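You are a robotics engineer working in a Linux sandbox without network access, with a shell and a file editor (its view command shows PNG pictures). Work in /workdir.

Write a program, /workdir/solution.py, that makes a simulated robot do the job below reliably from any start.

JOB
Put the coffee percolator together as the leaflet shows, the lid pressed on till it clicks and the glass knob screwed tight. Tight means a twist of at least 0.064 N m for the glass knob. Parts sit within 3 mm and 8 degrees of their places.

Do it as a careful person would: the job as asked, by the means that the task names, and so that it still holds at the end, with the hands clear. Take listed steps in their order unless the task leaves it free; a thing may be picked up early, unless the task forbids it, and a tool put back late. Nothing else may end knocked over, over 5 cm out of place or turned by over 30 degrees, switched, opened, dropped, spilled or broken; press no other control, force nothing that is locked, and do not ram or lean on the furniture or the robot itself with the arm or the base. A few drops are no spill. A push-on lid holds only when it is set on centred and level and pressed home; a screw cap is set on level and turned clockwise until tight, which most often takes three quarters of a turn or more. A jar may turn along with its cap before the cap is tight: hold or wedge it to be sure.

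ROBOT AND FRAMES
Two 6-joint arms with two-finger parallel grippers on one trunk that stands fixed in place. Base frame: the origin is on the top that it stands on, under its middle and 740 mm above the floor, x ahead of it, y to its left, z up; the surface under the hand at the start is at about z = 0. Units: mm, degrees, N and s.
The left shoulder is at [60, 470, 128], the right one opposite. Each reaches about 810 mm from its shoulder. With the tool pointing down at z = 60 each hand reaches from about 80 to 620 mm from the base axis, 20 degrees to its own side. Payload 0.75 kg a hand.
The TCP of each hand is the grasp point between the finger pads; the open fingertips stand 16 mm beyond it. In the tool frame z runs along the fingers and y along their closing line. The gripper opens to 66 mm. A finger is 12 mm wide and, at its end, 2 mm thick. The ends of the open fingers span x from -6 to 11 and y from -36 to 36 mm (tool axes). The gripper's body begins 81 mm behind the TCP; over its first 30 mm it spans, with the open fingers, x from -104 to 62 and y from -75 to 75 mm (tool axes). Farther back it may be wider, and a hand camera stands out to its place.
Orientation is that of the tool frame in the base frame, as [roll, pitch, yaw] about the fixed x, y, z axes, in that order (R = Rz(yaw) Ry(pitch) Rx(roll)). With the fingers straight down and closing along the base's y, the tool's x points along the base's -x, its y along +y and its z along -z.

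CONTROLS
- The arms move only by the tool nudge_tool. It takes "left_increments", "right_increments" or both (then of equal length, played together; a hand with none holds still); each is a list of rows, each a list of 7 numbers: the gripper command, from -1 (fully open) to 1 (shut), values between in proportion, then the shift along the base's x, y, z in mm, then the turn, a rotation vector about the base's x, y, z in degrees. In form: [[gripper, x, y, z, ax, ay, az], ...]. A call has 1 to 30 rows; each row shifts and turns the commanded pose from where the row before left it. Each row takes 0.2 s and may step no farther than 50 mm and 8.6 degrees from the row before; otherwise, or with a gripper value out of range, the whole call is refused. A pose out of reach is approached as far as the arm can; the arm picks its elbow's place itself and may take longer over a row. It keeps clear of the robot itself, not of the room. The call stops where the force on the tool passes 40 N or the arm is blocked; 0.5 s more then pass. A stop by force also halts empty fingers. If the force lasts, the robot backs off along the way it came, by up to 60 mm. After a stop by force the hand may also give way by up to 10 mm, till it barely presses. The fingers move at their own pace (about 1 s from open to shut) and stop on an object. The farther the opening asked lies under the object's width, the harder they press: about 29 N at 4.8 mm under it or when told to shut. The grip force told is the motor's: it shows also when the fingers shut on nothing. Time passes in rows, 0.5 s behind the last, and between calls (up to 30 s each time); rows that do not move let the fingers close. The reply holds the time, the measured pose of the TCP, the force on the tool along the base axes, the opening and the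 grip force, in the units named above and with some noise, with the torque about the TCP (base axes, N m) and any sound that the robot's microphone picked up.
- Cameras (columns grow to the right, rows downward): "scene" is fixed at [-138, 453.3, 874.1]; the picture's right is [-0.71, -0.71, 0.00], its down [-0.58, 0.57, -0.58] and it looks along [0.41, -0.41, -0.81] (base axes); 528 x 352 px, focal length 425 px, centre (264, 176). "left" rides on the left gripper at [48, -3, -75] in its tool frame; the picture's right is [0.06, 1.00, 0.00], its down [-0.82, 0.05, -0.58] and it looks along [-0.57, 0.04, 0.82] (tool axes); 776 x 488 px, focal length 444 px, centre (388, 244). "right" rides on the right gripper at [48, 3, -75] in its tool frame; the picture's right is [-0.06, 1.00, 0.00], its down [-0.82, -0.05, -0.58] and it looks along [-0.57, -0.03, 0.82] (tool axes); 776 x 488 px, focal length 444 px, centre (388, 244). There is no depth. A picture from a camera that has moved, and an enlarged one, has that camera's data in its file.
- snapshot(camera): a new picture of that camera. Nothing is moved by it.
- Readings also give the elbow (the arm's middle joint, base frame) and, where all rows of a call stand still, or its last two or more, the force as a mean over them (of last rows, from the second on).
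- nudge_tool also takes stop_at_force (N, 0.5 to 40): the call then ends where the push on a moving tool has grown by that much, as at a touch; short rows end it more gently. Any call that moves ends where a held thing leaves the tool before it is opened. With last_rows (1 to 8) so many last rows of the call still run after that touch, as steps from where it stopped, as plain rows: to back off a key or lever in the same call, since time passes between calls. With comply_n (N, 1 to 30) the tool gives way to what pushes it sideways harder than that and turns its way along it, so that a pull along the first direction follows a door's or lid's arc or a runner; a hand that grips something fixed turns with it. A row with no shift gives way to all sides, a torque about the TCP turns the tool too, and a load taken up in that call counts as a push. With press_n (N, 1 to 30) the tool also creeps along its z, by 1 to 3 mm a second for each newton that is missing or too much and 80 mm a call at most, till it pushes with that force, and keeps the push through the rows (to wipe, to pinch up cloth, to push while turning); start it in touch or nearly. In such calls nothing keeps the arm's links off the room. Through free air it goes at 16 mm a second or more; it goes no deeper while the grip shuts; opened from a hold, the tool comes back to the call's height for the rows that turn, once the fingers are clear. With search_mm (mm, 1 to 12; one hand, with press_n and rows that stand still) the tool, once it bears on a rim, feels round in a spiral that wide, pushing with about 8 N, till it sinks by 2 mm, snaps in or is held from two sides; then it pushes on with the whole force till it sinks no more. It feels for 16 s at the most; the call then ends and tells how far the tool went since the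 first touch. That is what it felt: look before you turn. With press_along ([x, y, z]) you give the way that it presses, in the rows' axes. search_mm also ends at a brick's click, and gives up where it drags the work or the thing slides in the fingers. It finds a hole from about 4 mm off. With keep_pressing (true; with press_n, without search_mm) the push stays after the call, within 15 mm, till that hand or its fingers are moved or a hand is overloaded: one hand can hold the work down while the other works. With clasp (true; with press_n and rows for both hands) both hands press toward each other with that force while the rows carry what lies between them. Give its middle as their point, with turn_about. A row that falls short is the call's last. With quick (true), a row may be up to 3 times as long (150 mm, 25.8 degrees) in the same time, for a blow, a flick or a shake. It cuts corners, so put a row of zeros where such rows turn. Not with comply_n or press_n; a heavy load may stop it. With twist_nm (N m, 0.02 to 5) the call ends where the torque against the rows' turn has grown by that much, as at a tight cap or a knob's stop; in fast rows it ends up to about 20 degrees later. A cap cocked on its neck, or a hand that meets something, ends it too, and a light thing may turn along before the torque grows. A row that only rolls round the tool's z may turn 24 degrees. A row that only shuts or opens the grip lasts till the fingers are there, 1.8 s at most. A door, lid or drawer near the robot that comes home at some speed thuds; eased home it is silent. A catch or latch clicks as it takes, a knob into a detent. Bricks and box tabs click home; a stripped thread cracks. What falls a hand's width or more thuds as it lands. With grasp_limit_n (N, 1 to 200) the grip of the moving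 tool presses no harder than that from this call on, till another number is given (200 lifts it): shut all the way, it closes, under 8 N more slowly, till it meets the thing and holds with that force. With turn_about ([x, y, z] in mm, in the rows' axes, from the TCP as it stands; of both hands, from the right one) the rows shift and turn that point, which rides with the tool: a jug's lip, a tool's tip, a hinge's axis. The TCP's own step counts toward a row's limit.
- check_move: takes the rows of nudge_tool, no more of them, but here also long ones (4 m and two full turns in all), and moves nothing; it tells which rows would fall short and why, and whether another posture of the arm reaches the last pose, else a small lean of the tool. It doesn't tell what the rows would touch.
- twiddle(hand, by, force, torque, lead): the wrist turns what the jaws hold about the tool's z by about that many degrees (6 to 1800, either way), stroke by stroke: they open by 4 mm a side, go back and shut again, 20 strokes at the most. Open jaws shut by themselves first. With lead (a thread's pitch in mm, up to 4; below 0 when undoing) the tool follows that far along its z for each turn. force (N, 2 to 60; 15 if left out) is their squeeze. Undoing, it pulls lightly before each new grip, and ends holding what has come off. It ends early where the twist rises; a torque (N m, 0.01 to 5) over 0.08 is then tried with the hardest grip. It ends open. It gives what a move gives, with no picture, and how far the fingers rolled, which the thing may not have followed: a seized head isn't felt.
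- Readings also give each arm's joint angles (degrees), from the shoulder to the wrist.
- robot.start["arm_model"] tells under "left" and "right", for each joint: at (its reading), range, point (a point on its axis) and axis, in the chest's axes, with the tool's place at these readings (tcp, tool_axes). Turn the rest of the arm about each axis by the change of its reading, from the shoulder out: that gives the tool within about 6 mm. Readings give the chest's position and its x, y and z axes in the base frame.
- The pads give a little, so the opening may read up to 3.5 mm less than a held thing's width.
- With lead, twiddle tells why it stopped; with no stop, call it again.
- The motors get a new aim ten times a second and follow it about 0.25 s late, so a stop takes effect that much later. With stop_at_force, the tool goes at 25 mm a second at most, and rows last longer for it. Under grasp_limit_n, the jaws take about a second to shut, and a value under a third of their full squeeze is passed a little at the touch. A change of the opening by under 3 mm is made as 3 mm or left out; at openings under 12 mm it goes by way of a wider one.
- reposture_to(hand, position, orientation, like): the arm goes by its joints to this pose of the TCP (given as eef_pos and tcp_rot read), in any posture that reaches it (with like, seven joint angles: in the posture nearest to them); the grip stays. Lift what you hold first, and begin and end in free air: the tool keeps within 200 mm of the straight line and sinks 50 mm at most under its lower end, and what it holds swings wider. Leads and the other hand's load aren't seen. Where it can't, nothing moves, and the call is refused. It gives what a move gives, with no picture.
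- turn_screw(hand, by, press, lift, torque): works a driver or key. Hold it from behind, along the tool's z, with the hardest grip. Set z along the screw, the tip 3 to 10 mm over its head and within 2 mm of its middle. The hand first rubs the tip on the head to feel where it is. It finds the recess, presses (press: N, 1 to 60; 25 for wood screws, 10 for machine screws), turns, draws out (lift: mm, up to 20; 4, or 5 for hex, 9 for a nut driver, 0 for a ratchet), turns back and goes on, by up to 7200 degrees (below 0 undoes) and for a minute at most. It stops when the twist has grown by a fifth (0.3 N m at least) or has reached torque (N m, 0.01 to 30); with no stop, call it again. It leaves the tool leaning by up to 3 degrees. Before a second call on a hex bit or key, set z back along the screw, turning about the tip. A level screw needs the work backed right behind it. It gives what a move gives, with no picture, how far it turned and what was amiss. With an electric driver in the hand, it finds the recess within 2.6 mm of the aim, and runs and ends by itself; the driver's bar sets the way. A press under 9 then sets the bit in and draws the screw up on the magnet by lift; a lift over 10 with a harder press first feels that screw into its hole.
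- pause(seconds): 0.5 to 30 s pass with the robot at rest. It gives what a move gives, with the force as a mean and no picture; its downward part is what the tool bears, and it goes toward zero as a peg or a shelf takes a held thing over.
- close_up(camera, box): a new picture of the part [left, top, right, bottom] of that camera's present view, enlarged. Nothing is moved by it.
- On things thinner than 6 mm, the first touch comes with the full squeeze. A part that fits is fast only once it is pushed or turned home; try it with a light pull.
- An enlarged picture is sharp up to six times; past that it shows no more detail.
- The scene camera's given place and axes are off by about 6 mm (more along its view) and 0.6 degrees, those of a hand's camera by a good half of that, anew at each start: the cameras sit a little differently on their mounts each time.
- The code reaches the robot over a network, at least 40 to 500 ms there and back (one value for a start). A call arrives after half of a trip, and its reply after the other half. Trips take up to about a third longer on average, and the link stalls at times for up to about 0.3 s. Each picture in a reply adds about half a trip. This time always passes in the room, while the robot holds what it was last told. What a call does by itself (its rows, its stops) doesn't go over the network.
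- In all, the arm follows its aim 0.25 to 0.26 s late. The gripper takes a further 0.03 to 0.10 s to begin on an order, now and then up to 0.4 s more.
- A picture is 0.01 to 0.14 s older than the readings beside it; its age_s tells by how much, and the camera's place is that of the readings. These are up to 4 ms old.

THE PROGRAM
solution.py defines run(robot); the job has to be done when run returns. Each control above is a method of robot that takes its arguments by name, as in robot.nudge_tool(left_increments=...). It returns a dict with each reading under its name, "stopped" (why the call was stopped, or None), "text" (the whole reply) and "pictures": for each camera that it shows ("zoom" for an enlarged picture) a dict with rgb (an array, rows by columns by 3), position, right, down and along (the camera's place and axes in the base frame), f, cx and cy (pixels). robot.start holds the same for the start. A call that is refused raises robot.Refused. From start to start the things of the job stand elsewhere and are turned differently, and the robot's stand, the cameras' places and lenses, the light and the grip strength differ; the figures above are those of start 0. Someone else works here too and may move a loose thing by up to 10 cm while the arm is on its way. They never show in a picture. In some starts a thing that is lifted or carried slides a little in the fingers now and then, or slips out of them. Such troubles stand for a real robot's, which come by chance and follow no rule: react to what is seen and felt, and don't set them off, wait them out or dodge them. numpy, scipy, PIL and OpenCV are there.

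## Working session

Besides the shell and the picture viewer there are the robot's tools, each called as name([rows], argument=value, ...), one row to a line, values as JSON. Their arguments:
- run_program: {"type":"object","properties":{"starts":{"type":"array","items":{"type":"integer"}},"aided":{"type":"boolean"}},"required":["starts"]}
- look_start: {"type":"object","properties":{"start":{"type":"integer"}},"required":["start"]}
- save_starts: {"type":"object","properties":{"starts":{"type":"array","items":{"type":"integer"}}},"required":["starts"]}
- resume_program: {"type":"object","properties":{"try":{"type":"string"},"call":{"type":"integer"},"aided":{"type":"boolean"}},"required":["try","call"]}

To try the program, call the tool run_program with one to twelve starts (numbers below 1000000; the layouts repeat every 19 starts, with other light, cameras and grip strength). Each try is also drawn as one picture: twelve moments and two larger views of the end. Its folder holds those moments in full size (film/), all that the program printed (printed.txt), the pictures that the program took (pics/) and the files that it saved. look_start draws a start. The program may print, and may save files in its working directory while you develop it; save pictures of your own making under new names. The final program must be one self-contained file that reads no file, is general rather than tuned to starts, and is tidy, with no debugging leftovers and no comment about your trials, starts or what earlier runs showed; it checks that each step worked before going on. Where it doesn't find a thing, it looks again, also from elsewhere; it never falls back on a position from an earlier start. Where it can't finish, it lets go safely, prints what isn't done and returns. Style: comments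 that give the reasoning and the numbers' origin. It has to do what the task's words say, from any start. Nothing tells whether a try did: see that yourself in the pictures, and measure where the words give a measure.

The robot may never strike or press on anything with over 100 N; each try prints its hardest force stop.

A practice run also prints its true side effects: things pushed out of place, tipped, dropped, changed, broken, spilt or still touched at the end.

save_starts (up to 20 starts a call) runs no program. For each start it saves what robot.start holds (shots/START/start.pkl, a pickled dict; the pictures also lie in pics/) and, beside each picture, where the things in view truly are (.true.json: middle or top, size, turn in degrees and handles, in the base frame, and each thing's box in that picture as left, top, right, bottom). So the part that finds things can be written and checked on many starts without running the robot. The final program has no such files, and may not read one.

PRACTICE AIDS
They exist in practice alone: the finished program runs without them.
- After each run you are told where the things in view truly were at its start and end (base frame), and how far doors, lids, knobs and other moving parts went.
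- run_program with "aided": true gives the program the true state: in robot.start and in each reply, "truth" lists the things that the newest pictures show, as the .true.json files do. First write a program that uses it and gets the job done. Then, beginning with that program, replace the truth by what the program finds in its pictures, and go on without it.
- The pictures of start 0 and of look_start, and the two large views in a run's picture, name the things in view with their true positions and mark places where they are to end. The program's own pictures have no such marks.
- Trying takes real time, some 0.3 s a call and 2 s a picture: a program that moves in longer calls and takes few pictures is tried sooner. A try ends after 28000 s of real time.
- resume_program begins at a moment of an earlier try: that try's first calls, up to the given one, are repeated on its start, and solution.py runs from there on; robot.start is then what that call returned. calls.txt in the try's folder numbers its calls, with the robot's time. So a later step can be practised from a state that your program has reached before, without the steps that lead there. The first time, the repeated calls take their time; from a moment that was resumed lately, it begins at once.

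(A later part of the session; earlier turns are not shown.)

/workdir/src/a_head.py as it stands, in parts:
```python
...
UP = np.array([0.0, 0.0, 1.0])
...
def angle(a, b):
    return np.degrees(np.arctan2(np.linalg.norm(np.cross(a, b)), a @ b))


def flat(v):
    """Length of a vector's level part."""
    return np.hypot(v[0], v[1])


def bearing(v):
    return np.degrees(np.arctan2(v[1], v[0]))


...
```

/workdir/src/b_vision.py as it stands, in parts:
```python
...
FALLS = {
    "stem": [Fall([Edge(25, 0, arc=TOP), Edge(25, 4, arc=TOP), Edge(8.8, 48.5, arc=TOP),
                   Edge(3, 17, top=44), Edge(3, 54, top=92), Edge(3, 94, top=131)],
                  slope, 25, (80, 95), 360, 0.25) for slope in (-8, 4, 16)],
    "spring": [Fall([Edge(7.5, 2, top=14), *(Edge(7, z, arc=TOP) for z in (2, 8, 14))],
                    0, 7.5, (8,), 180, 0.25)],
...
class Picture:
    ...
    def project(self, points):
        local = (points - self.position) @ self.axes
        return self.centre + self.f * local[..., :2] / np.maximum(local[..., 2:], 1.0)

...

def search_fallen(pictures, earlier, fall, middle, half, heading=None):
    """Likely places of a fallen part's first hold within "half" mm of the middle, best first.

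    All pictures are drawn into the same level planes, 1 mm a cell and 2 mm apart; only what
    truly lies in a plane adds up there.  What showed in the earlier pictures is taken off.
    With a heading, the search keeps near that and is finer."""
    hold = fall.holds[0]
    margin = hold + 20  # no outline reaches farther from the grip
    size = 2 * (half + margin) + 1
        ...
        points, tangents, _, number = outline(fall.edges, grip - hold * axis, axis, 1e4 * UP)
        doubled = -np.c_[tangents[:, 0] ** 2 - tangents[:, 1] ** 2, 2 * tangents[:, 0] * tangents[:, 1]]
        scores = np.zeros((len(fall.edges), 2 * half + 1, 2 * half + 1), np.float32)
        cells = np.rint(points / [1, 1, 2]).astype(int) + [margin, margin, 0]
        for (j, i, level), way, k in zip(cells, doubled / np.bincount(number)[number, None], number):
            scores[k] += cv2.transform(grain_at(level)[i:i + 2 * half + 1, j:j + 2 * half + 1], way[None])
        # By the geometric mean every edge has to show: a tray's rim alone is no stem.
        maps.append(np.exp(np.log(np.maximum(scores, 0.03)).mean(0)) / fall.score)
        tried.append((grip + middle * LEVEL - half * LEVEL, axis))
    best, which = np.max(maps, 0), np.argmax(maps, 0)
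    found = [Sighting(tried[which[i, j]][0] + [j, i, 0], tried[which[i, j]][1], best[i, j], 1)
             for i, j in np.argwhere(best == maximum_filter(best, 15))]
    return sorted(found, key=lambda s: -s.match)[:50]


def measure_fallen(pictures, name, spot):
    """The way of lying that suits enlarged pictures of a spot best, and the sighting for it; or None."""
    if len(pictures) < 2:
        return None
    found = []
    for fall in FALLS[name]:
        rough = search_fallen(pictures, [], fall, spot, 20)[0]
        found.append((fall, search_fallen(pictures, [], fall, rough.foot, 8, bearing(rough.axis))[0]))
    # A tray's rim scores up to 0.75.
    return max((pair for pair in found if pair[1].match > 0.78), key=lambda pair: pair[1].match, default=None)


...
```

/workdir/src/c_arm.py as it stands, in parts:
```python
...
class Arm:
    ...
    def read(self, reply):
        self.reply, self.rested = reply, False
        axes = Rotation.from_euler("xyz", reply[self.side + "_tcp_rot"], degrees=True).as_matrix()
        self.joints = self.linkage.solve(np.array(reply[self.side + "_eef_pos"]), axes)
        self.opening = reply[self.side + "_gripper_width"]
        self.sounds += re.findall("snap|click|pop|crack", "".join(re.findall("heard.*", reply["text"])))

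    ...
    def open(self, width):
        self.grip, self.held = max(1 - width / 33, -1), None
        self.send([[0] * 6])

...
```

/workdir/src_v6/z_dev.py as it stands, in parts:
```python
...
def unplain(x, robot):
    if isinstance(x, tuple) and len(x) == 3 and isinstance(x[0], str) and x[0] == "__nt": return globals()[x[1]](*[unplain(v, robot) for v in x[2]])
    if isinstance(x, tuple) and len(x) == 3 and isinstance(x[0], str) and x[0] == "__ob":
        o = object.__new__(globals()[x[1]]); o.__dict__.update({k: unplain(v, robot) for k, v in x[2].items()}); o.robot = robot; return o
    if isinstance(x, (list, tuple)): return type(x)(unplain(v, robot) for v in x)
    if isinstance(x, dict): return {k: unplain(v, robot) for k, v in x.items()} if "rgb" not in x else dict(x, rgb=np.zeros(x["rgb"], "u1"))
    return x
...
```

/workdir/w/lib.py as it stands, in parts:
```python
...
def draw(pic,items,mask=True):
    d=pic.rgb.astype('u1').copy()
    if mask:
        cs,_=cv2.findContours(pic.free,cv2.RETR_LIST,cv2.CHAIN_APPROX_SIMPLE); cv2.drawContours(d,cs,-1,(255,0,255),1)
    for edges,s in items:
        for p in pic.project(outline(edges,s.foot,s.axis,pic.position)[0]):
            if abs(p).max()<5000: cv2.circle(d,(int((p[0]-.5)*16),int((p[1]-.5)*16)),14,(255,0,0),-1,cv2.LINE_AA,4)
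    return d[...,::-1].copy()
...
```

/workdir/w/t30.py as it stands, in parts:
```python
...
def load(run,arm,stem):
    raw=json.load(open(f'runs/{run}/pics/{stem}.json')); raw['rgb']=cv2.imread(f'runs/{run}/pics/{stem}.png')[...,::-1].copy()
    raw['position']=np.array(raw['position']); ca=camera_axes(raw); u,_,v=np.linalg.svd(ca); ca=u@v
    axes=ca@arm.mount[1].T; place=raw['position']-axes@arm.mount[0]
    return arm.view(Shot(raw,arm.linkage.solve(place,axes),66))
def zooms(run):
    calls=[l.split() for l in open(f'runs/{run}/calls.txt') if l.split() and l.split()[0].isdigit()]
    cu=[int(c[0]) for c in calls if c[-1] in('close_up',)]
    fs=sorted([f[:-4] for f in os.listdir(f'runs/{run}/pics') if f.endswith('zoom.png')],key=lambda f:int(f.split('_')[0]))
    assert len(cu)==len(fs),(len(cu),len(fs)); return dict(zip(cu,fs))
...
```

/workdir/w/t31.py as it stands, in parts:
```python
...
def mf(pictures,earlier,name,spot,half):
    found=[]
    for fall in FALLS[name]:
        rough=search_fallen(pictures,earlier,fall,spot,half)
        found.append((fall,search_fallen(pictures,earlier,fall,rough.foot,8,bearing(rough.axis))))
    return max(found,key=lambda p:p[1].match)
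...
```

```bash
cd /workdir; cat w/lg.sh; for s in 0 30 27; do echo == $s; grep -n -E "fallen|overturn|!!|    at |shut knob" runs/035_start$s/log.txt | cut -c1-220 | tail -n +3 | head -30; done; grep -l "leant on" runs/035*/*
```

```text
#!/bin/bash
grep -v -E "  pic |^        edge" /workdir/runs/$1/log.txt | sed 's/array//g; s/np.float64//g; s/\(\.[0-9][0-9]\)[0-9]*/\1/g; s/  */ /g; s/\[ /[/g; s/[(),]//g' | cut -c1-${2:-190}
== 0
95:    overturn 13.601975169849458 [295.62 222.39  13.5 ] [0.46 0.43 0.78] [345.  450.   10.5] [-0.11 -0.43  0.9 ] -0.6293203910498375 0.4422886902190012
97:    at [0.29 0.05 0.91] [-25.53  19.92 114.56 -38.92  67.35 136.64]
101:    at [-1.26 -0.16  1.43] [-23.31   5.32 132.61  34.05  51.65  61.68]
304:    shut knob [ 0.86  0.8  -0.4 ]
314:    fallen [ 173.44 -368.23   19.48] (array([ 172.44, -369.23,   16.48]), np.float64(-104.59459459459458), np.float64(140.0), np.float32(0.9867359))
315:    overturn -12.518399090056796 [ 172.44 -369.23   16.48] [-0.02 -0.08  1.  ] [ 345.   -450.     18.34] [-0.42  0.42  0.81] -0.08715574274765804 0.5877852522924731
330:    at [-4.81 -1.97 37.6 ] [ 39.91 -37.69 155.42   2.36  56.49 -38.89]
331:    shut knob [  4.81   1.97 -37.6 ]
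332:!!  rescue knob the hand stays 38 mm off the knob
333:!!  refind knob the hand stays 38 mm off the knob
334:!!  recover knob the hand stays 38 mm off the knob
343:    fallen [ 172.44 -368.23   19.48] (array([ 172.44, -369.23,   16.48]), np.float64(-104.59459459459458), np.float64(140.0), np.float32(1.0094995))
344:    overturn -28.518399090056796 [ 172.44 -369.23   16.48] [-0.02 -0.08  1.  ] [ 345.   -450.     18.34] [-0.42  0.42  0.81] -0.08715574274765804 0.5877852522924731
345:!!  rescue knob there is no way to stand the knob up
346:!!  refind knob there is no way to stand the knob up
347:!!  recover knob there is no way to stand the knob up
356:    fallen [ 172.44 -368.23   19.48] (array([ 172.44, -369.23,   16.1 ]), np.float64(-104.59459459459458), np.float64(142.0), np.float32(1.0258299))
357:    overturn -32.57040320444911 [ 172.44 -369.23   16.1 ] [-0.03 -0.12  0.99] [ 345.   -450.     18.34] [-0.42  0.42  0.81] -0.12186934340514743 0.5877852522924731
358:!!  rescue knob there is no way to stand the knob up
359:!!  refind knob there is no way to stand the knob up
360:!!  recover knob there is no way to stand the knob up
369:    fallen [ 172.44 -368.23   19.48] (array([ 172.44, -369.23,   16.48]), np.float64(-104.59459459459455), np.float64(140.0), np.float32(1.0003824))
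370:    overturn -28.518399090056832 [ 172.44 -369.23   16.48] [-0.02 -0.08  1.  ] [ 345.   -450.     18.34] [-0.42  0.42  0.81] -0.08715574274765799 0.5877852522924731
371:!!  rescue knob there is no way to stand the knob up
372:!!  refind knob there is no way to stand the knob up
373:!!  recover knob there is no way to stand the knob up
382:    fallen [ 172.44 -368.23   19.48] (array([ 172.44, -369.23,   16.1 ]), np.float64(-104.59459459459455), np.float64(142.0), np.float32(0.9873663))
383:    overturn -32.57040320444914 [ 172.44 -369.23   16.1 ] [-0.03 -0.12  0.99] [ 345.   -450.     18.34] [-0.42  0.42  0.81] -0.12186934340514732 0.5877852522924731
384:!!  rescue knob there is no way to stand the knob up
385:!!  refind knob there is no way to stand the knob up
== 30
101:    at [0.79 0.53 0.5 ] [-53.74  11.94 128.55 -50.68  55.65 130.95]
107:    at [ 0.87 -1.5   1.65] [-25.37  -1.5  144.1   52.38  37.7   69.85]
329:    shut knob [ 0.31 -0.45 -0.88]
339:    fallen [ 191.83 -418.36   19.48] (array([ 191.83, -421.36,   16.1 ]), np.float64(-124.86486486486484), np.float64(142.0), np.float32(0.99678874))
340:    overturn -27.41087245842997 [ 191.83 -421.36   16.1 ] [-0.07 -0.1   0.99] [ 345.   -450.     18.34] [-0.42  0.42  0.81] -0.12186934340514737 0.5877852522924731
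341:!!  rescue knob there is no way to stand the knob up
342:!!  refind knob there is no way to stand the knob up
343:!!  recover knob there is no way to stand the knob up
352:    fallen [ 191.83 -420.36   19.48] (array([ 191.83, -422.36,   16.1 ]), np.float64(-120.8108108108108), np.float64(142.0), np.float32(0.99545676))
353:    overturn -31.954915997393837 [ 191.83 -422.36   16.1 ] [-0.06 -0.1   0.99] [ 345.   -450.     18.34] [-0.42  0.42  0.81] -0.1218693434051474 0.5877852522924731
354:!!  rescue knob there is no way to stand the knob up
355:!!  refind knob there is no way to stand the knob up
356:!!  recover knob there is no way to stand the knob up
365:    fallen [ 191.83 -420.36   19.48] (array([ 191.83, -422.36,   16.1 ]), np.float64(-120.8108108108108), np.float64(142.0), np.float32(1.0082023))
366:    overturn -31.954915997393837 [ 191.83 -422.36   16.1 ] [-0.06 -0.1   0.99] [ 345.   -450.     18.34] [-0.42  0.42  0.81] -0.1218693434051474 0.5877852522924731
367:!!  rescue knob there is no way to stand the knob up
368:!!  refind knob there is no way to stand the knob up
369:!!  recover knob there is no way to stand the knob up
378:    fallen [ 191.83 -419.36   19.48] (array([ 191.83, -422.36,   16.1 ]), np.float64(-120.8108108108108), np.float64(142.0), np.float32(0.99692374))
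379:    overturn -31.954915997393837 [ 191.83 -422.36   16.1 ] [-0.06 -0.1   0.99] [ 345.   -450.     18.34] [-0.42  0.42  0.81] -0.1218693434051474 0.5877852522924731
380:!!  rescue knob there is no way to stand the knob up
381:!!  refind knob there is no way to stand the knob up
382:!!  recover knob there is no way to stand the knob up
391:    fallen [ 191.83 -420.36   19.48] (array([ 191.83, -422.36,   16.1 ]), np.float64(-120.8108108108108), np.float64(142.0), np.float32(1.0136344))
392:    overturn -31.954915997393837 [ 191.83 -422.36   16.1 ] [-0.06 -0.1   0.99] [ 345.   -450.     18.34] [-0.42  0.42  0.81] -0.1218693434051474 0.5877852522924731
393:!!  rescue knob there is no way to stand the knob up
394:!!  refind knob there is no way to stand the knob up
395:!!  recover knob there is no way to stand the knob up
404:    fallen [ 191.83 -420.36   19.48] (array([ 191.83, -422.36,   16.1 ]), np.float64(-120.8108108108108), np.float64(142.0), np.float32(1.0105985))
405:    overturn -31.954915997393837 [ 191.83 -422.36   16.1 ] [-0.06 -0.1   0.99] [ 345.   -450.     18.34] [-0.42  0.42  0.81] -0.1218693434051474 0.5877852522924731
== 27
349:    fallen [ 262.65 -382.21   19.34] None
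351:    fallen [ 252.65 -353.21   19.34] None
353:    fallen [ 266.65 -352.21   19.34] None
355:    fallen [ 302.65 -352.21   19.34] None
357:    fallen [ 301.65 -383.21   19.34] None
364:!!  pick knob the knob is not where it was
372:    fallen [ 391.65 -319.21   19.34] None
373:    fallen [ 267.65 -572.21   19.34] None
374:    fallen [ 390.65 -302.21   19.34] None
375:    fallen [ 399.65 -268.21   19.34] None
376:    fallen [ 245.65 -361.21   19.34] None
382:!!  pick knob the knob is not where it was
390:    fallen [ 181.65 -569.21   19.34] None
391:    fallen [ 167.65 -566.21   19.34] None
392:    fallen [ 191.65 -572.21   19.34] None
393:    fallen [ 141.65 -564.21   19.34] None
394:    fallen [ 320.65 -571.21   19.34] None
400:!!  pick knob the knob is not where it was
408:    fallen [ 166.65 -576.21   19.34] None
409:    fallen [ 183.65 -532.21   19.34] None
410:    fallen [ 203.65 -542.21   19.34] None
411:    fallen [ 108.65 -541.21   19.34] None
412:    fallen [ 181.65 -548.21   19.34] None
419:!!  pick knob the knob is not where it was
427:    fallen [ 422.65 -262.21   19.34] None
428:    fallen [ 252.65 -329.21   19.34] None
429:    fallen [ 387.65 -286.21   19.34] None
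430:    fallen [ 266.65 -560.21   19.34] None
431:    fallen [ 414.65 -296.21   19.34] None
437:!!  pick knob the knob is not where it wasgrep: runs/035_start0/film: Is a directory
grep: runs/035_start0/pics: Is a directory
grep: runs/035_start27/film: Is a directory
grep: runs/035_start27/pics: Is a directory
grep: runs/035_start28/film: Is a directory
grep: runs/035_start28/pics: Is a directory
grep: runs/035_start30/film: Is a directory
grep: runs/035_start30/pics: Is a directory
grep: runs/035_start5/film: Is a directory
grep: runs/035_start5/pics: Is a directory
grep: runs/035_start7/film: Is a directory
grep: runs/035_start7/pics: Is a directory
```

```bash
cd /workdir; grep -n -E "fallen|overturn|!!|    at |shut " runs/035_start5/log.txt | cut -c1-220 | head -70
```

```text
25:    shut stem [-0.04  0.23 -0.77]
35:    fallen [349.81 227.48  16.87] (array([350.81, 227.48,  16.11]), np.float64(50.99999999999999), np.float64(100.0), np.float32(0.9928058))
36:    overturn -8.593269178411699 [350.81 227.48  16.11] [-0.37  0.06  0.93] [345.   450.    15.87] [-0.21 -0.    0.98] -0.15333519961320968 -0.20791169081775943
40:    at [-0.04  0.58  0.82] [ -47.02    6.24  127.44   25.91   29.67 -122.29]
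41:    shut stem [ 0.04 -0.58 -0.82]
43:!!  rescue stem the left arm was stopped: stopped in row 8 (left hand): the held thing left the tool; the commanded pose is now the measured one
44:!!  refind stem the left arm was stopped: stopped in row 8 (left hand): the held thing left the tool; the commanded pose is now the measured one
45:!!  recover stem the left arm was stopped: stopped in row 8 (left hand): the held thing left the tool; the commanded pose is now the measured one
54:    fallen [416.81  49.48  33.58] None
56:    fallen [406.81  50.48  16.87] None
57:    fallen [444.81  38.48  16.87] None
59:    fallen [348.81  29.48  33.58] None
61:    fallen [377.81  62.48  33.58] None
63:!!  refind stem the stem is not to be found
64:!!  recover stem the stem is not to be found
73:    fallen [253.81 117.48  50.05] (array([276.81, 101.48,  13.87]), np.float64(-177.00000000000003), np.float64(98.0), np.float32(0.8798762))
74:    overturn 15.713606822643463 [261.98 100.7   13.5 ] [-0.15  0.33  0.93] [345.  450.   97.5] [-0.71 -0.71  0.03] 0.1391731009600654 -0.9996203070249514
81:    at [ 0.86 -0.8   3.43] [-61.01  10.91 120.72  -4.15  24.93 121.9 ]
82:    shut stem [-0.86  0.8  -3.43]
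84:!!  rescue stem the left arm was stopped: stopped in row 15 (left hand): the held thing left the tool; the commanded pose is now the measured one
85:!!  refind stem the left arm was stopped: stopped in row 15 (left hand): the held thing left the tool; the commanded pose is now the measured one
86:!!  recover stem the left arm was stopped: stopped in row 15 (left hand): the held thing left the tool; the commanded pose is now the measured one
95:    fallen [261.81  59.48  16.87] (array([272.81,  56.48,  13.87]), np.float64(180.0), np.float64(98.0), np.float32(0.88324875))
96:    overturn 6.389731417135398 [272.81  56.48  13.87] [0.38 0.3  0.88] [345.   450.    15.87] [-0.37 -0.    0.93] -0.3447463574433099 -0.3746065934159119
104:    at [ 0.12 -0.56  4.18] [-50.51  28.52  93.76 -33.51  60.31 153.56]
105:    shut stem [-0.12  0.56 -4.18]
107:!!  rescue stem the left arm was stopped: stopped in row 21 (left hand): the held thing left the tool; the commanded pose is now the measured one
108:!!  refind stem the left arm was stopped: stopped in row 21 (left hand): the held thing left the tool; the commanded pose is now the measured one
109:!!  recover stem the left arm was stopped: stopped in row 21 (left hand): the held thing left the tool; the commanded pose is now the measured one
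118:    fallen [271.81 193.48  16.87] (array([288.81, 194.48,  11.11]), np.float64(-175.50000000000003), np.float64(100.0), np.float32(1.0391089))
119:    overturn 17.09345643719394 [288.81 194.48  13.5 ] [-0.5  -0.04  0.87] [345.  450.   82.5] [-0.46 -0.8   0.37] 0.5 -0.9279989121921844
124:    at [ 1.94 -0.82  1.22] [-66.8    8.32 128.85  44.65  39.7   74.82]
125:    shut stem [-1.94  0.82 -1.22]
127:!!  rescue stem the left arm was stopped: stopped in row 15 (left hand): the held thing left the tool; the commanded pose is now the measured one
128:!!  refind stem the left arm was stopped: stopped in row 15 (left hand): the held thing left the tool; the commanded pose is now the measured one
129:!!  recover stem the left arm was stopped: stopped in row 15 (left hand): the held thing left the tool; the commanded pose is now the measured one
138:    fallen [297.81  25.48  16.87] (array([291.81,  20.48,  11.11]), np.float64(-174.00000000000003), np.float64(100.0), np.float32(0.9279478))
139:    overturn 4.168333696217889 [277.12  18.94  13.5 ] [0.4  0.32 0.86] [359.85 450.    13.78] [-0.45 -0.    0.89] -0.38855288345496486 -0.453990499739547
146:    at [ 0.92 -1.07  5.12] [-52.11  34.22  84.23 -35.04  63.16 147.08]
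147:    shut stem [-0.92  1.07 -5.12]
148:!!  rescue stem the hand stays 5 mm off the stem
149:!!  refind stem the hand stays 5 mm off the stem
150:!!  recover stem the hand stays 5 mm off the stem
159:    fallen [274.81 207.48  16.87] (array([291.81, 208.48,  11.11]), np.float64(-174.00000000000003), np.float64(100.0), np.float32(1.102428))
160:    overturn 17.568573401799274 [291.81 208.48  13.5 ] [-0.64 -0.07  0.77] [345.  450.   82.5] [-0.42 -0.74  0.53] -0.6427876096865394 0.8492021815265789
162:    at [-1.06  0.29 -0.19] [ -70.74    9.    133.59   60.61   43.48 -122.59]
163:    shut stem [ 1.06 -0.29  0.19]
165:!!  rescue stem the left arm was stopped: stopped in row 18 (left hand): the held thing left the tool; the commanded pose is now the measured one
166:!!  refind stem the left arm was stopped: stopped in row 18 (left hand): the held thing left the tool; the commanded pose is now the measured one
167:!!  recover stem the left arm was stopped: stopped in row 18 (left hand): the held thing left the tool; the commanded pose is now the measured one
176:    fallen [317.81 220.48  16.87] (array([328.81, 218.48,  11.11]), np.float64(175.5), np.float64(100.0), np.float32(0.9090698))
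177:    overturn 31.105866686688817 [314.09 219.64  13.5 ] [-0.42  0.03  0.91] [345.  450.   97.5] [-0.48 -0.83  0.29] 0.42261826174069933 -0.9584274824582527
181:    at [ 0.01  1.26 -1.4 ] [-56.64   4.92 132.3   38.12  31.22  98.01]
182:    shut stem [-0.01 -1.26  1.4 ]
184:!!  rescue stem the left arm was stopped: stopped in row 13 (left hand): the held thing left the tool; the commanded pose is now the measured one
185:!!  refind stem the left arm was stopped: stopped in row 13 (left hand): the held thing left the tool; the commanded pose is now the measured one
186:!!  recover stem the left arm was stopped: stopped in row 13 (left hand): the held thing left the tool; the commanded pose is now the measured one
195:    fallen [313.81 234.48  16.87] (array([328.81, 234.48,  11.11]), np.float64(177.0), np.float64(100.0), np.float32(1.0308937))
196:    overturn 31.102699683460855 [314.06 235.25  13.5 ] [-0.42  0.02  0.91] [345.  450.   97.5] [-0.48 -0.83  0.29] 0.42261826174069933 -0.9584274824582527
197:    at [2.71 0.75 0.58] [-55.12   3.14 134.59  40.02  30.52  92.73]
198:    shut stem [-2.71 -0.75 -0.58]
199:!!  rescue stem the grip on the stem is 3.4 mm wide
200:!!  refind stem the grip on the stem is 3.4 mm wide
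201:!!  recover stem the grip on the stem is 3.4 mm wide
210:    fallen [304.81  56.48  16.87] (array([312.81,  52.48,  11.11]), np.float64(-178.50000000000003), np.float64(100.0), np.float32(0.94685596))
211:    overturn 4.805533973893844 [298.05  52.09  13.5 ] [0.18 0.33 0.93] [359.85 450.    13.78] [-0.21 -0.    0.98] -0.1533351996132097 -0.20791169081775943
219:    at [ 0.82 -1.85  3.74] [-52.23  26.    95.97 -26.1   49.58 147.55]
220:    shut stem [-0.82  1.85 -3.74]
222:!!  rescue stem the left arm was stopped: stopped in row 17 (left hand): the held thing left the tool; the commanded pose is now the measured one
223:!!  refind stem the left arm was stopped: stopped in row 17 (left hand): the held thing left the tool; the commanded pose is now the measured one
```

View /workdir/runs/035_start5/film.png

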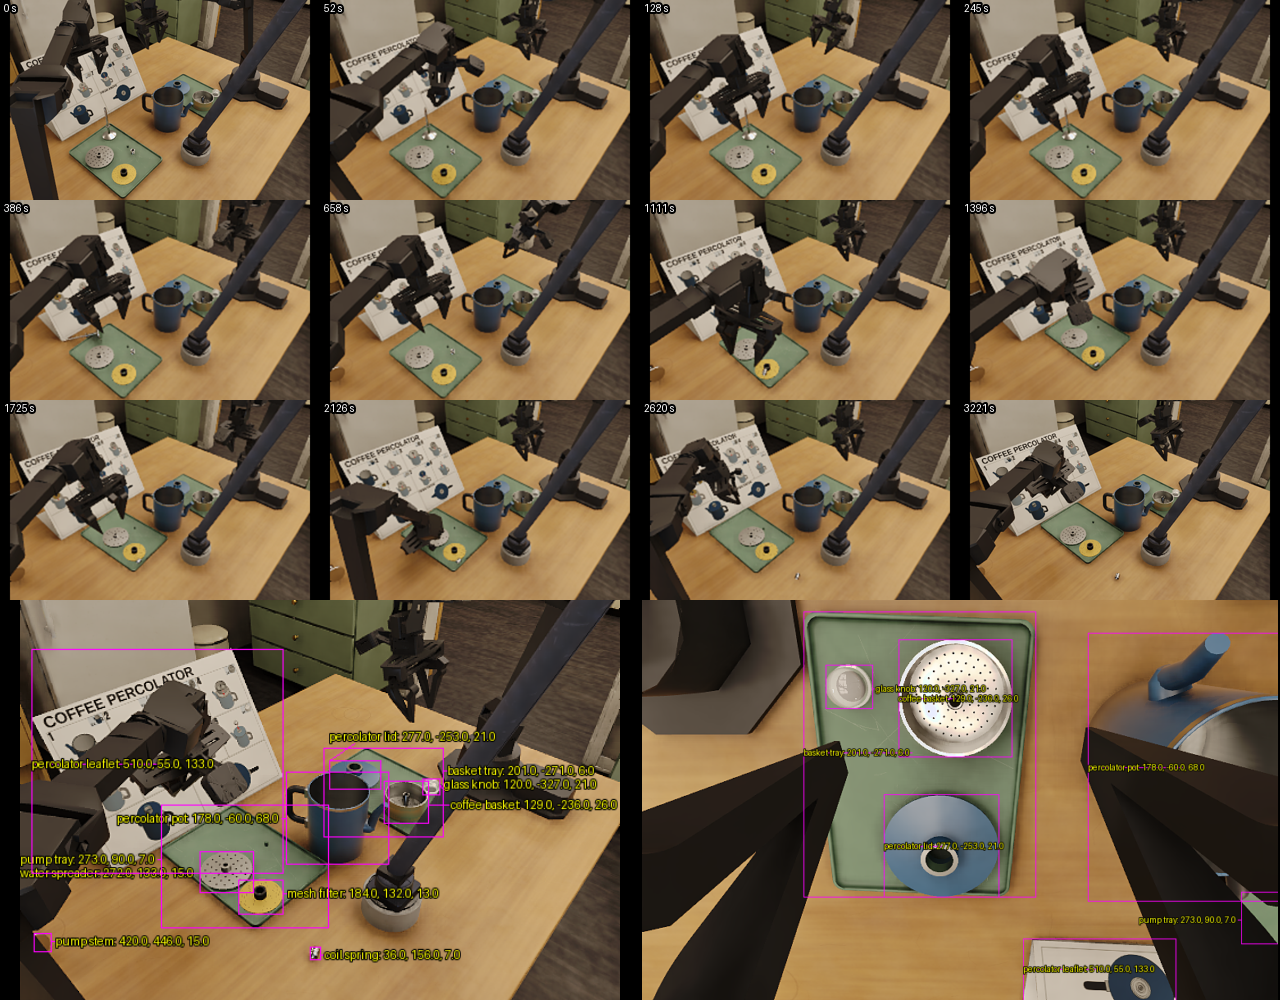

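```bash
cd /workdir; sed -n 30,56p runs/035_start5/log.txt | cut -c1-200; grep -n "left the tool" runs/035_start5/calls.txt | head -3 | cut -c1-300; ls runs/035_start5 | grep -v "^d" | head -30
```

```text
votes stem [([537.0, 196.0, 5.0], 0.29, 1)]
votes pot [([171.0, -57.0, 1.0], 2.18, 3)]
votes stem [([537.0, 196.0, 5.0], 0.29, 1)]
== rescue stem call 161 t 351.8 426.5 cpu 72
votes stem []
    fallen [349.81 227.48  16.87] (array([350.81, 227.48,  16.11]), np.float64(50.99999999999999), np.float64(100.0), np.float32(0.9928058))
    overturn -8.593269178411699 [350.81 227.48  16.11] [-0.37  0.06  0.93] [345.   450.    15.87] [-0.21 -0.    0.98] -0.15333519961320968 -0.20791169081775943
        edge [3, 4] [ 1.99 -2.06 -2.42] -> [-0.41 -0.93 -3.23] dq [ 0.01  0.03  0.    0.79 -0.63 -0.39]
        edge [1, 3, 4] [-0.41 -0.93 -3.23] -> [-0.88 -0.53 -1.52] dq [ 0.06  0.35 -0.08 -0.06 -0.19 -0.08]
        edge [1, 3, 4] [ 0.44 -1.7  -4.75] -> [ 0.04 -0.58 -0.82] dq [ 0.06  0.66  0.08  0.2  -0.86  0.05]
    at [-0.04  0.58  0.82] [ -47.02    6.24  127.44   25.91   29.67 -122.29]
    shut stem [ 0.04 -0.58 -0.82]
  >> 183 nudge_tool stopped in row 8 (left hand): the held thing left the tool; the commanded pose is now the measured one heard: thud | stopped in row 8 (left hand): the held thing left the tool; the
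!!  rescue stem the left arm was stopped: stopped in row 8 (left hand): the held thing left the tool; the commanded pose is now the measured one
!!  refind stem the left arm was stopped: stopped in row 8 (left hand): the held thing left the tool; the commanded pose is now the measured one
!!  recover stem the left arm was stopped: stopped in row 8 (left hand): the held thing left the tool; the commanded pose is now the measured one
== recover stem call 183 t 533.4 426.5 cpu 141
== refind stem call 186 t 538.2 426.5 cpu 141
votes pot [([171.0, -57.0, -0.0], 1.02, 3)]
votes stem [([536.0, 196.0, 6.0], 0.31, 1)]
votes pot [([171.0, -57.0, 0.0], 2.2, 3)]
votes stem [([536.0, 196.0, 6.0], 0.31, 1)]
== rescue stem call 250 t 610.6 684.8 cpu 154
votes stem [([485.0, 96.0, 4.0], 0.13, 1)]
    fallen [416.81  49.48  33.58] None
votes stem []
    fallen [406.81  50.48  16.87] None
calls.txt
film
film.png
log.txt
pics
printed.txt
recs.pkl
s0077_pick_stem.pkl
s0094_recover_stem.pkl
s0097_refind_stem.pkl
s0161_rescue_stem.pkl
s0183_recover_stem.pkl
s0186_refind_stem.pkl
s0250_rescue_stem.pkl
s0276_recover_stem.pkl
s0278_refind_stem.pkl
s0342_rescue_stem.pkl
s0368_recover_stem.pkl
s0371_refind_stem.pkl
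s0436_rescue_stem.pkl
s0462_recover_stem.pkl
s0464_refind_stem.pkl
s0529_rescue_stem.pkl
s0554_recover_stem.pkl
s0557_refind_stem.pkl
s0622_rescue_stem.pkl
s0646_recover_stem.pkl
s0649_refind_stem.pkl
s0714_rescue_stem.pkl
s0734_recover_stem.pkl
```

```bash
cd /workdir; sed -n 172,186p runs/035_start5/calls.txt | cut -c1-260; grep -n ">> 183" runs/035_start5/log.txt | cut -c1-900; sed -n 60,115p src/z_dev.py
```

```text
172 499.7 s nudge_tool
173 503.2 s nudge_tool
174 507.9 s nudge_tool
175 509.0 s nudge_tool
176 510.3 s nudge_tool
177 512.8 s nudge_tool
178 514.0 s nudge_tool
179 515.7 s nudge_tool
180 521.0 s nudge_tool
181 527.9 s nudge_tool
182 530.4 s nudge_tool
183 533.4 s nudge_tool
184 534.9 s nudge_tool
185 536.5 s nudge_tool
186 538.2 s nudge_tool
42:  >> 183 nudge_tool stopped in row 8 (left hand): the held thing left the tool; the commanded pose is now the measured one heard: thud | stopped in row 8 (left hand): the held thing left the tool; the commanded pose is now the measured one
            flush(); dlog("!! ", DEV["tag"], t); raise
        finally: flush(); DEV["tag"] = old
    setattr(cls, nm, g)
for nm in ("survey", "pick", "put", "inspect", "fasten", "refind", "recover", "set_down", "rescue"):
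    if hasattr(Job, nm): wrap_step(Job, nm)
_cal = Arm.calibrate
def calibrate(self):
    m = _cal(self); dlog("cal", self.side, len(self.seen), len(m), "".join(f.name[0] for f in self.seen), np.round(m, 1), self.linkage.errors, self.mount_shift); return m
Arm.calibrate = calibrate
_votes = Job.votes
def votes(self, name, *a, **k):
    v = _votes(self, name, *a, **k); dlog("votes", name, [(np.round(s.foot).tolist(), round(float(s.match), 2), s.seen) for s in v[:3]]); return v
Job.votes = votes
_sight = Job.sight
def sight(self, arm, name, guess, *a, **k):
    s = _sight(self, arm, name, guess, *a, **k)
    dlog("    sight", name, s and (s.foot, s.foot - guess.foot, np.degrees(s.axis[:2]), round(float(s.match), 2)), "pad", arm.where(), "w", arm.opening); return s
Job.sight = sight
_ch = Job.check_hold
def check_hold(self, arm, name):
    b = self.holding(arm).foot; _ch(self, arm, name)
    if name == "stem": dlog("    stem slid", self.holding(arm).foot - b)
Job.check_hold = check_hold
_edge = Arm.edge
def edge(self, goal, point, joints, *a, **k):
    q = self.joints; m0 = goal - self.where(point); _edge(self, goal, point, joints, *a, **k)
    dlog("        edge", joints, m0, "->", goal - self.where(point), "dq", self.joints - q)
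Arm.edge = edge
class Proxy:
    def __init__(s, r): s.r = r; s.start = r.start; s.Refused = r.Refused; s.calls = 0; s.last = r.start
    def __getattr__(s, k):
        def f(**kw):
            s.calls += 1; r = getattr(s.r, k)(**kw)
            if "left_eef_pos" in r: s.last = r
            extra = [l for l in r["text"].split("\n") if not l.startswith(("left_", "right_", "clock", "chest", "stops so far", "right joints allow", "left joints allow")) and k not in ("snapshot", "close_up") and l.strip()]
            if extra or r.get("stopped"): dlog("  >>", s.calls, k, r.get("stopped"), " | ".join(extra)[:300])
            return r
        return f
_run = run
def run(robot):
    DEV["robot"] = Proxy(robot)
    try:
        if "RESUME" in globals():
            import base64; DEV["robot"].calls = RESUME[0]
            job = unplain(pickle.loads(base64.b64decode(RESUME[1])), DEV["robot"])
            job.missed = getattr(job, "missed", []); job.homes = getattr(job, "homes", {})
            for a in job.arms:
                a.sounds = job.sounds; a.stops = getattr(a, "stops", 0); a.taken = getattr(a, "taken", None)
                if not hasattr(a.linkage, "ranges"): a.linkage.ranges = np.array([[-173, -102, 4, -173, -103, -173], [173, 68, 176, 173, 124, 173.]])
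            resumed(job)
        else: _run(DEV["robot"])
    except Exception: dlog(traceback.format_exc()); print("CRASH", traceback.format_exc()[-150:])
    finally:
        flush(); dlog("end cpu %.0f" % time.process_time())
        for r in DEV["recs"]: r["fits"] = [([tuple(x) for x in e], tuple(s)) for e, s in r["fits"]]
        pickle.dump(DEV["recs"], open("recs.pkl", "wb"))
```

```bash
cd /workdir; cat w/lib.py; cat w/t35.py; ls runs/035_start5/pics | sed -n '1,4p;60,100p' | tr '\n' ' '; head -c 700 runs/035_start5/pics/$(ls runs/035_start5/pics | grep zoom.json | sed -n 12p)
```

```text
import pickle,glob,sys,time
sys.path.insert(0,'/workdir/w')
for f in sorted(glob.glob('/workdir/src/[a-y]_*.py')): exec(compile(open(f).read(),f,'exec'))
from plot import *
np.set_printoptions(precision=2,suppress=True,linewidth=170)
NAMES={'percolator pot':'pot','pump stem':'stem','coil spring':'spring','coffee basket':'basket','mesh filter':'filter','water spreader':'spreader','percolator lid':'lid','glass knob':'knob'}
def draw(pic,items,mask=True):
    d=pic.rgb.astype('u1').copy()
    if mask:
        cs,_=cv2.findContours(pic.free,cv2.RETR_LIST,cv2.CHAIN_APPROX_SIMPLE); cv2.drawContours(d,cs,-1,(255,0,255),1)
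    for edges,s in items:
        for p in pic.project(outline(edges,s.foot,s.axis,pic.position)[0]):
            if abs(p).max()<5000: cv2.circle(d,(int((p[0]-.5)*16),int((p[1]-.5)*16)),14,(255,0,0),-1,cv2.LINE_AA,4)
    return d[...,::-1].copy()
def rawpic(raw,p,R,w):
    pic=Picture(raw,np.array(raw['position']),np.array([raw['right'],raw['down'],raw['along']]).T)
    for s in (-1,1): pic.hide(p+finger_corners(w,s,2.5)@R.T)
    return pic
def unplain(x, robot=None):
    if isinstance(x, tuple) and len(x) == 3 and isinstance(x[0], str) and x[0] == "__nt": return globals()[x[1]](*[unplain(v, robot) for v in x[2]])
    if isinstance(x, tuple) and len(x) == 3 and isinstance(x[0], str) and x[0] == "__ob":
        o = object.__new__(globals()[x[1]]); o.__dict__.update({k: unplain(v, robot) for k, v in x[2].items()}); o.robot = robot; return o
    if isinstance(x, (list, tuple)): return type(x)(unplain(v, robot) for v in x)
    if isinstance(x, dict): return {k: unplain(v, robot) for k, v in x.items()} if "rgb" not in x else dict(x, rgb=np.zeros(x["rgb"], "u1"))
    return x
def state(run,i=0): return unplain(pickle.load(open(sorted(glob.glob('/workdir/runs/%s/s0*.pkl'%run))[i],'rb')))
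exec(open('/workdir/w/t31.py').read().split("def mf(")[0])
T={'033_start27':(332,160),'034_start0':(275,222),'034_start30':(134,130),'034_start4':None,'034_start7':(134,238),'034_start27':(325,141),'034_start3':None,'032_start2':(244,175),'032_start3':(140,191),'032_start6':(155,314)}
for run,t in T.items():
    f=sorted(glob.glob(f'runs/{run}/s*_rescue_spring.pkl'))[0]; call=int(f.split('/s')[-1][:4]); name='spring'
    if t is None: t=[np.array(m[0].split(),float)[:2] for m in re.findall(r'fallen \[[^\]]*\] \[([^\]]*)\] \S+ \S+ (\S+)',open(f'runs/{run}/log.txt').read().split('rescue spring',1)[1]) if float(m[1])>.8][0]
    fu=fulls(run); job=unplain(pickle.load(open(f,'rb'))); arm=job.arms[0]
    ps=[(c,load(run,arm,f)) for c,f in fu.items() if f.endswith(arm.side) and c<call]
    then=[p for c,p in ps[:8]]; now=[p for c,p in ps[-10:]]; home=job.homes[name]
    for p in then: p.hide(np.r_[ring(home,RADIUS[name]+4),ring(home+20*UP,RADIUS[name]+4)])
    ss=search_fallen(now,then,FALLS[name][0],home,190); tr=[flat(s.foot[:2]-t)<14 for s in ss]
    print(run,'from home %.0f'%flat(home[:2]-t),' '.join('%s%.2f@%.0f'%('*'*int(k),s.match,flat(s.foot-home)) for s,k in list(zip(ss,tr))[:7]),'| true',[(i,round(float(s.match),2)) for i,(s,k) in enumerate(zip(ss,tr)) if k])
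print(arm.linkage.hand,arm.linkage.fore,arm.linkage.upper)
000_left.json 000_left.png 000_right.json 000_right.png 1016_left.png 1019_left.json 1019_left.png 1022_right.json 1022_right.png 1026_right.json 1026_right.png 1029_right.json 1029_right.png 1032_right.json 1032_right.png 1036_right.json 1036_right.png 1039_right.json 1039_right.png 1042_right.json 1042_right.png 1046_right.json 1046_right.png 1049_right.json 1049_right.png 1052_right.json 1052_right.png 1057_zoom.json 1057_zoom.png 105_zoom.json 105_zoom.png 1060_zoom.json 1060_zoom.png 1063_zoom.json 1063_zoom.png 1085_left.json 1085_left.png 1089_left.json 1089_left.png 1092_left.json 1092_left.png 1095_left.json 1095_left.png 1099_left.json 1099_left.png {"position": [273.7, 151.5, 216.3], "right": [0.9336, 0.3576, 0.0189], "down": [0.337, -0.8954, 0.2913], "along": [0.1212, -0.2656, -0.9565], "f": 616.4, "cx": 388.3, "cy": 338.9, "age_s": 0.107}
```

```bash
cd /workdir; sed -n 1,25p w/t31.py | cut -c1-260; grep -H "fallen \[" runs/03[2-5]*/log.txt | grep -v None | wc -l; grep -h -A1 "shut stem" runs/03[45]*/log.txt | head -5; grep -h "stem.*w [0-9]" runs/025_start4[2-5]/log.txt | awk '{print $NF}' | sort | uniq -c
```

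```text
exec(open('/workdir/w/t30.py').read().split("if __name__")[0])
def fulls(run):
    calls=[l.split() for l in open(f'runs/{run}/calls.txt') if l.split() and l.split()[0].isdigit()]
    cu=[int(c[0]) for c in calls if c[-1] in('snapshot',)]
    fs=sorted([f[:-4] for f in os.listdir(f'runs/{run}/pics') if f.endswith(('left.png','right.png')) and not f.startswith('000')],key=lambda f:int(f.split('_')[0]))
    assert len(cu)==len(fs),(len(cu),len(fs)); return dict(zip(cu,fs))
def mf(pictures,earlier,name,spot,half):
    found=[]
    for fall in FALLS[name]:
        rough=search_fallen(pictures,earlier,fall,spot,half)
        found.append((fall,search_fallen(pictures,earlier,fall,rough.foot,8,bearing(rough.axis))))
    return max(found,key=lambda p:p[1].match)
for run in sys.argv[1:]:
    z=zooms(run); fu=fulls(run); log=open(f'runs/{run}/log.txt').read(); last=None
    for m in re.finditer(r'== rescue (\w+) call (\d+)(?:(?!==).)*?fallen \[([^\]]*)\]',log,re.S):
        name,call,spot=m[1],int(m[2]),np.array(m[3].split(),float)
        if last is not None and flat(last-spot)<12: continue
        last=spot
        job=unplain(pickle.load(open(f'runs/{run}/s{call:04d}_rescue_{name}.pkl','rb')))
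        arm=job.arms[int(job.homes[name][1]<job.pot[1])]
        then=[load(run,arm,f) for c,f in fu.items() if f.endswith(arm.side)][:8]
        home=job.homes[name]
        for p in then: p.hide(np.r_[ring(home,RADIUS[name]+4),ring(home+20*UP,RADIUS[name]+4)])
        pics=[load(run,arm,f) for c,f in z.items() if call<c<call+12]
        line=f'{run} {name} {call} {spot} n={len(pics)}'
200
    shut stem [-0.85 -0.02 -0.73]
      pic 3 l pick stem 0.69/1.00
--
    shut stem [-0.6  -0.31 -0.82]
      pic 6 l pick stem 0.68/1.00
      1 33.8
      1 33.9
      2 34.0
      2 6.3
      2 6.4
      1 6.5
      2 65.7
      1 65.8
      3 65.9
      4 66.0
      2 66.1
```

```bash
cd /workdir; sed -n 1,20p w/t30.py | cut -c1-240; cat > w/t38.py <<'E'
exec(open('/workdir/w/t31.py').read().split("def mf(")[0])
import inspect
src=open('/workdir/src/b_vision.py').read()
code=src[src.index('def search_fallen'):src.index('def measure_fallen')].replace("tried.append((grip","ALL.append(scores); tried.append((grip").replace("    return sorted(found","    k=np.unravel_index(best.argmax(),best.shape); global PER; PER=ALL[which[k]][:,k[0],k[1]]; ALL.clear()\n    return sorted(found")
ALL=[]; exec(code)
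out=[]
for run in sorted(os.path.basename(d) for d in glob.glob('runs/03[2-5]_*')):
    z=zooms(run); log=open(f'runs/{run}/log.txt').read(); seen=[]
    for m in re.finditer(r'== rescue stem call (\d+)(.*?)(?:== \w+ \w+ call (\d+)|$)',log,re.S):
        call,end=int(m[1]),int(m[3] or 1e6)
        job=unplain(pickle.load(open(f'runs/{run}/s{call:04d}_rescue_stem.pkl','rb'))); arm=job.arms[0]
        pics=None
        for sp,rest in re.findall(r'fallen \[([^\]]*)\] (.*)',m[2]):
            if rest.startswith('None'): continue
            spot=np.array(sp.split(),float)
            if any(flat(spot-s)<12 for s in seen): continue
            seen.append(spot)
            if pics is None: pics=[load(run,arm,f) for c,f in z.items() if call<c<=end]
            ps=[p for p in pics if np.abs(p.project(spot)-[388,244]).max()<12][:3]
            if len(ps)<2: continue
            best=None
            for fall in FALLS['stem']:
                r=search_fallen(ps,[],fall,spot,20)[0]; s=search_fallen(ps,[],fall,r.foot,8,bearing(r.axis))[0]
                if best is None or s.match>best[0].match: best=(s,PER)
            s,per=best
            print(len(out),run,call,s.foot,'%.0f %.0f  %.2f'%(bearing(s.axis),angle(s.axis,UP),s.match),per,flush=True)
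            d=draw(ps[0],[(FALLS['stem'][0].edges,s._replace(foot=s.foot-80*s.axis))],False); cv2.putText(d,str(len(out)),(5,50),0,2,(0,0,255),4); out.append(cv2.resize(d,(310,195)))
while len(out)%5: out.append(out[0]*0)
cv2.imwrite('w/a.png',np.vstack([np.hstack(out[i:i+5]) for i in range(0,len(out),5)]))
E
time python3 w/t38.py
```

```text
exec(open('/workdir/w/lib.py').read())
import json,os
def load(run,arm,stem):
    raw=json.load(open(f'runs/{run}/pics/{stem}.json')); raw['rgb']=cv2.imread(f'runs/{run}/pics/{stem}.png')[...,::-1].copy()
    raw['position']=np.array(raw['position']); ca=camera_axes(raw); u,_,v=np.linalg.svd(ca); ca=u@v
    axes=ca@arm.mount[1].T; place=raw['position']-axes@arm.mount[0]
    return arm.view(Shot(raw,arm.linkage.solve(place,axes),66))
def zooms(run):
    calls=[l.split() for l in open(f'runs/{run}/calls.txt') if l.split() and l.split()[0].isdigit()]
    cu=[int(c[0]) for c in calls if c[-1] in('close_up',)]
    fs=sorted([f[:-4] for f in os.listdir(f'runs/{run}/pics') if f.endswith('zoom.png')],key=lambda f:int(f.split('_')[0]))
    assert len(cu)==len(fs),(len(cu),len(fs)); return dict(zip(cu,fs))
def show(pic,fall,s): return draw(pic,[(fall.edges,Sighting(s.foot-fall.hold*s.axis,s.axis,0,0))])
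if __name__=='__main__':
    run='032_start5'; job=unplain(pickle.load(open(f'runs/{run}/s0171_rescue_stem.pkl','rb'))); z=zooms(run); arm=job.arms[0]
    pics=[load(run,arm,z[c]) for c in (175,178,181)]; fall=FALLS['stem'][0]; spot=np.array([292.8,142.2,16.9]); tiles=[]
    t=time.time(); rough=search_fallen(pics,[],fall,spot,35); print(rough,bearing(rough.axis),time.time()-t)
    for h in (bearing(rough.axis),bearing(rough.axis)+180):
        t=time.time(); s=search_fallen(pics,[],fall,spot,45,h); print(s,bearing(s.axis),time.time()-t); tiles+=[cv2.resize(show(p,fall,s),None,fx=.66,fy=.66) for p in pics]
    cv2.imwrite('w/a.png',grid(tiles,3))
0 032_start0 174 [296.87 198.24  18.87] 164 98  0.91 [ 0.21  0.12 -0.1   0.58  0.56  0.58]
1 032_start2 170 [365.92 182.94  16.64] 64 96  1.00 [ 0.19  0.22 -0.15  0.58  0.57  0.6 ]
2 032_start3 168 [234.48 200.13  18.87] 165 98  0.96 [ 0.14  0.27 -0.24  0.54  0.54  0.59]
3 032_start4 168 [354.34 228.79  19.42] 76 94  1.05 [ 0.18  0.24 -0.12  0.64  0.61  0.66]
4 032_start5 171 [292.84 145.18  19.42] 95 94  0.95 [ 0.16  0.21 -0.07  0.6   0.6   0.51]
5 032_start5 288 [232.84  45.18  19.11] -51 100  0.93 [ 0.2   0.14 -0.2   0.65  0.62  0.5 ]
6 032_start6 170 [283.6  211.11  18.87] -171 98  0.96 [ 0.2   0.15 -0.14  0.58  0.61  0.61]
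7 033_start0 168 [428.78 180.06  57.36] -15 70  0.90 [ 0.21  0.15 -0.09  0.53  0.51  0.5 ]
8 033_start0 864 [392.78 261.06  13.61] 88 100  1.01 [ 0.22  0.25 -0.27  0.46  0.59  0.6 ]
9 033_start28 163 [396.82 108.53  13.61] -63 100  0.98 [ 0.18  0.18 -0.09  0.59  0.6   0.62]
10 033_start3 163 [343.59  99.33  16.11] -57 100  1.06 [ 0.2   0.23 -0.18  0.66  0.63  0.58]
11 033_start30 169 [184.41  89.6   16.11] -160 100  0.98 [ 0.14  0.19 -0.13  0.65  0.66  0.62]
12 033_start4 170 [367.71  97.85  13.61] -94 100  1.09 [ 0.27  0.21 -0.04  0.59  0.62  0.62]
13 033_start5 163 [347.89  40.45  16.11] -63 100  1.00 [ 0.25  0.14 -0.08  0.6   0.63  0.64]
14 033_start7 161 [445.98  65.71  19.42] -92 94  1.21 [ 0.43  0.41 -0.16  0.52  0.53  0.53]
15 033_start7 307 [446.98  65.71  16.64] -92 96  1.20 [ 0.44  0.39 -0.17  0.5   0.53  0.53]
16 034_start30 166 [280.86  36.33  11.11] -92 100  1.04 [0.21 0.12 0.06 0.48 0.63 0.66]
17 034_start30 166 [289.   443.    11.11] -88 100  1.06 [ 0.22  0.19 -0.02  0.66  0.63  0.66]
18 034_start4 170 [355.96 101.65  13.61] -104 100  1.07 [ 0.22  0.25 -0.06  0.6   0.61  0.6 ]
19 034_start4 170 [289.   448.    11.11] -89 100  1.09 [ 0.23  0.22 -0.02  0.65  0.64  0.66]
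20 035_start5 161 [350.81 228.48  19.11] 51 100  0.97 [ 0.17  0.21 -0.1   0.62  0.56  0.53]
21 035_start5 342 [276.81 101.48  13.87] -177 98  0.90 [ 0.29  0.2  -0.31  0.18  0.63  0.67]
22 035_start5 436 [274.81  55.48  11.11] 180 100  0.91 [ 0.25  0.2  -0.3   0.23  0.63  0.65]
23 035_start5 529 [288.81 194.48  11.11] -177 100  1.06 [ 0.22  0.25 -0.33  0.51  0.64  0.65]
24 035_start5 622 [289.81  20.48  13.87] -174 98  0.94 [ 0.19  0.18 -0.29  0.5   0.57  0.6 ]
25 035_start5 714 [291.81 207.48  11.11] -174 100  1.12 [ 0.28  0.26 -0.32  0.5   0.63  0.68]
26 035_start5 800 [328.81 218.48  11.11] 176 100  0.94 [ 0.17  0.18 -0.28  0.46  0.59  0.64]
27 035_start5 890 [328.81 234.48  11.11] 178 100  1.05 [ 0.21  0.27 -0.31  0.49  0.59  0.66]
28 035_start5 987 [312.81  51.48  11.11] -179 100  0.96 [ 0.17  0.19 -0.28  0.49  0.61  0.65]
29 035_start5 1081 [327.81 181.48  11.11] 178 100  1.02 [ 0.26  0.17 -0.32  0.49  0.64  0.65]
real	5m2.485s
user	3m37.777s
sys	0m48.221s
```

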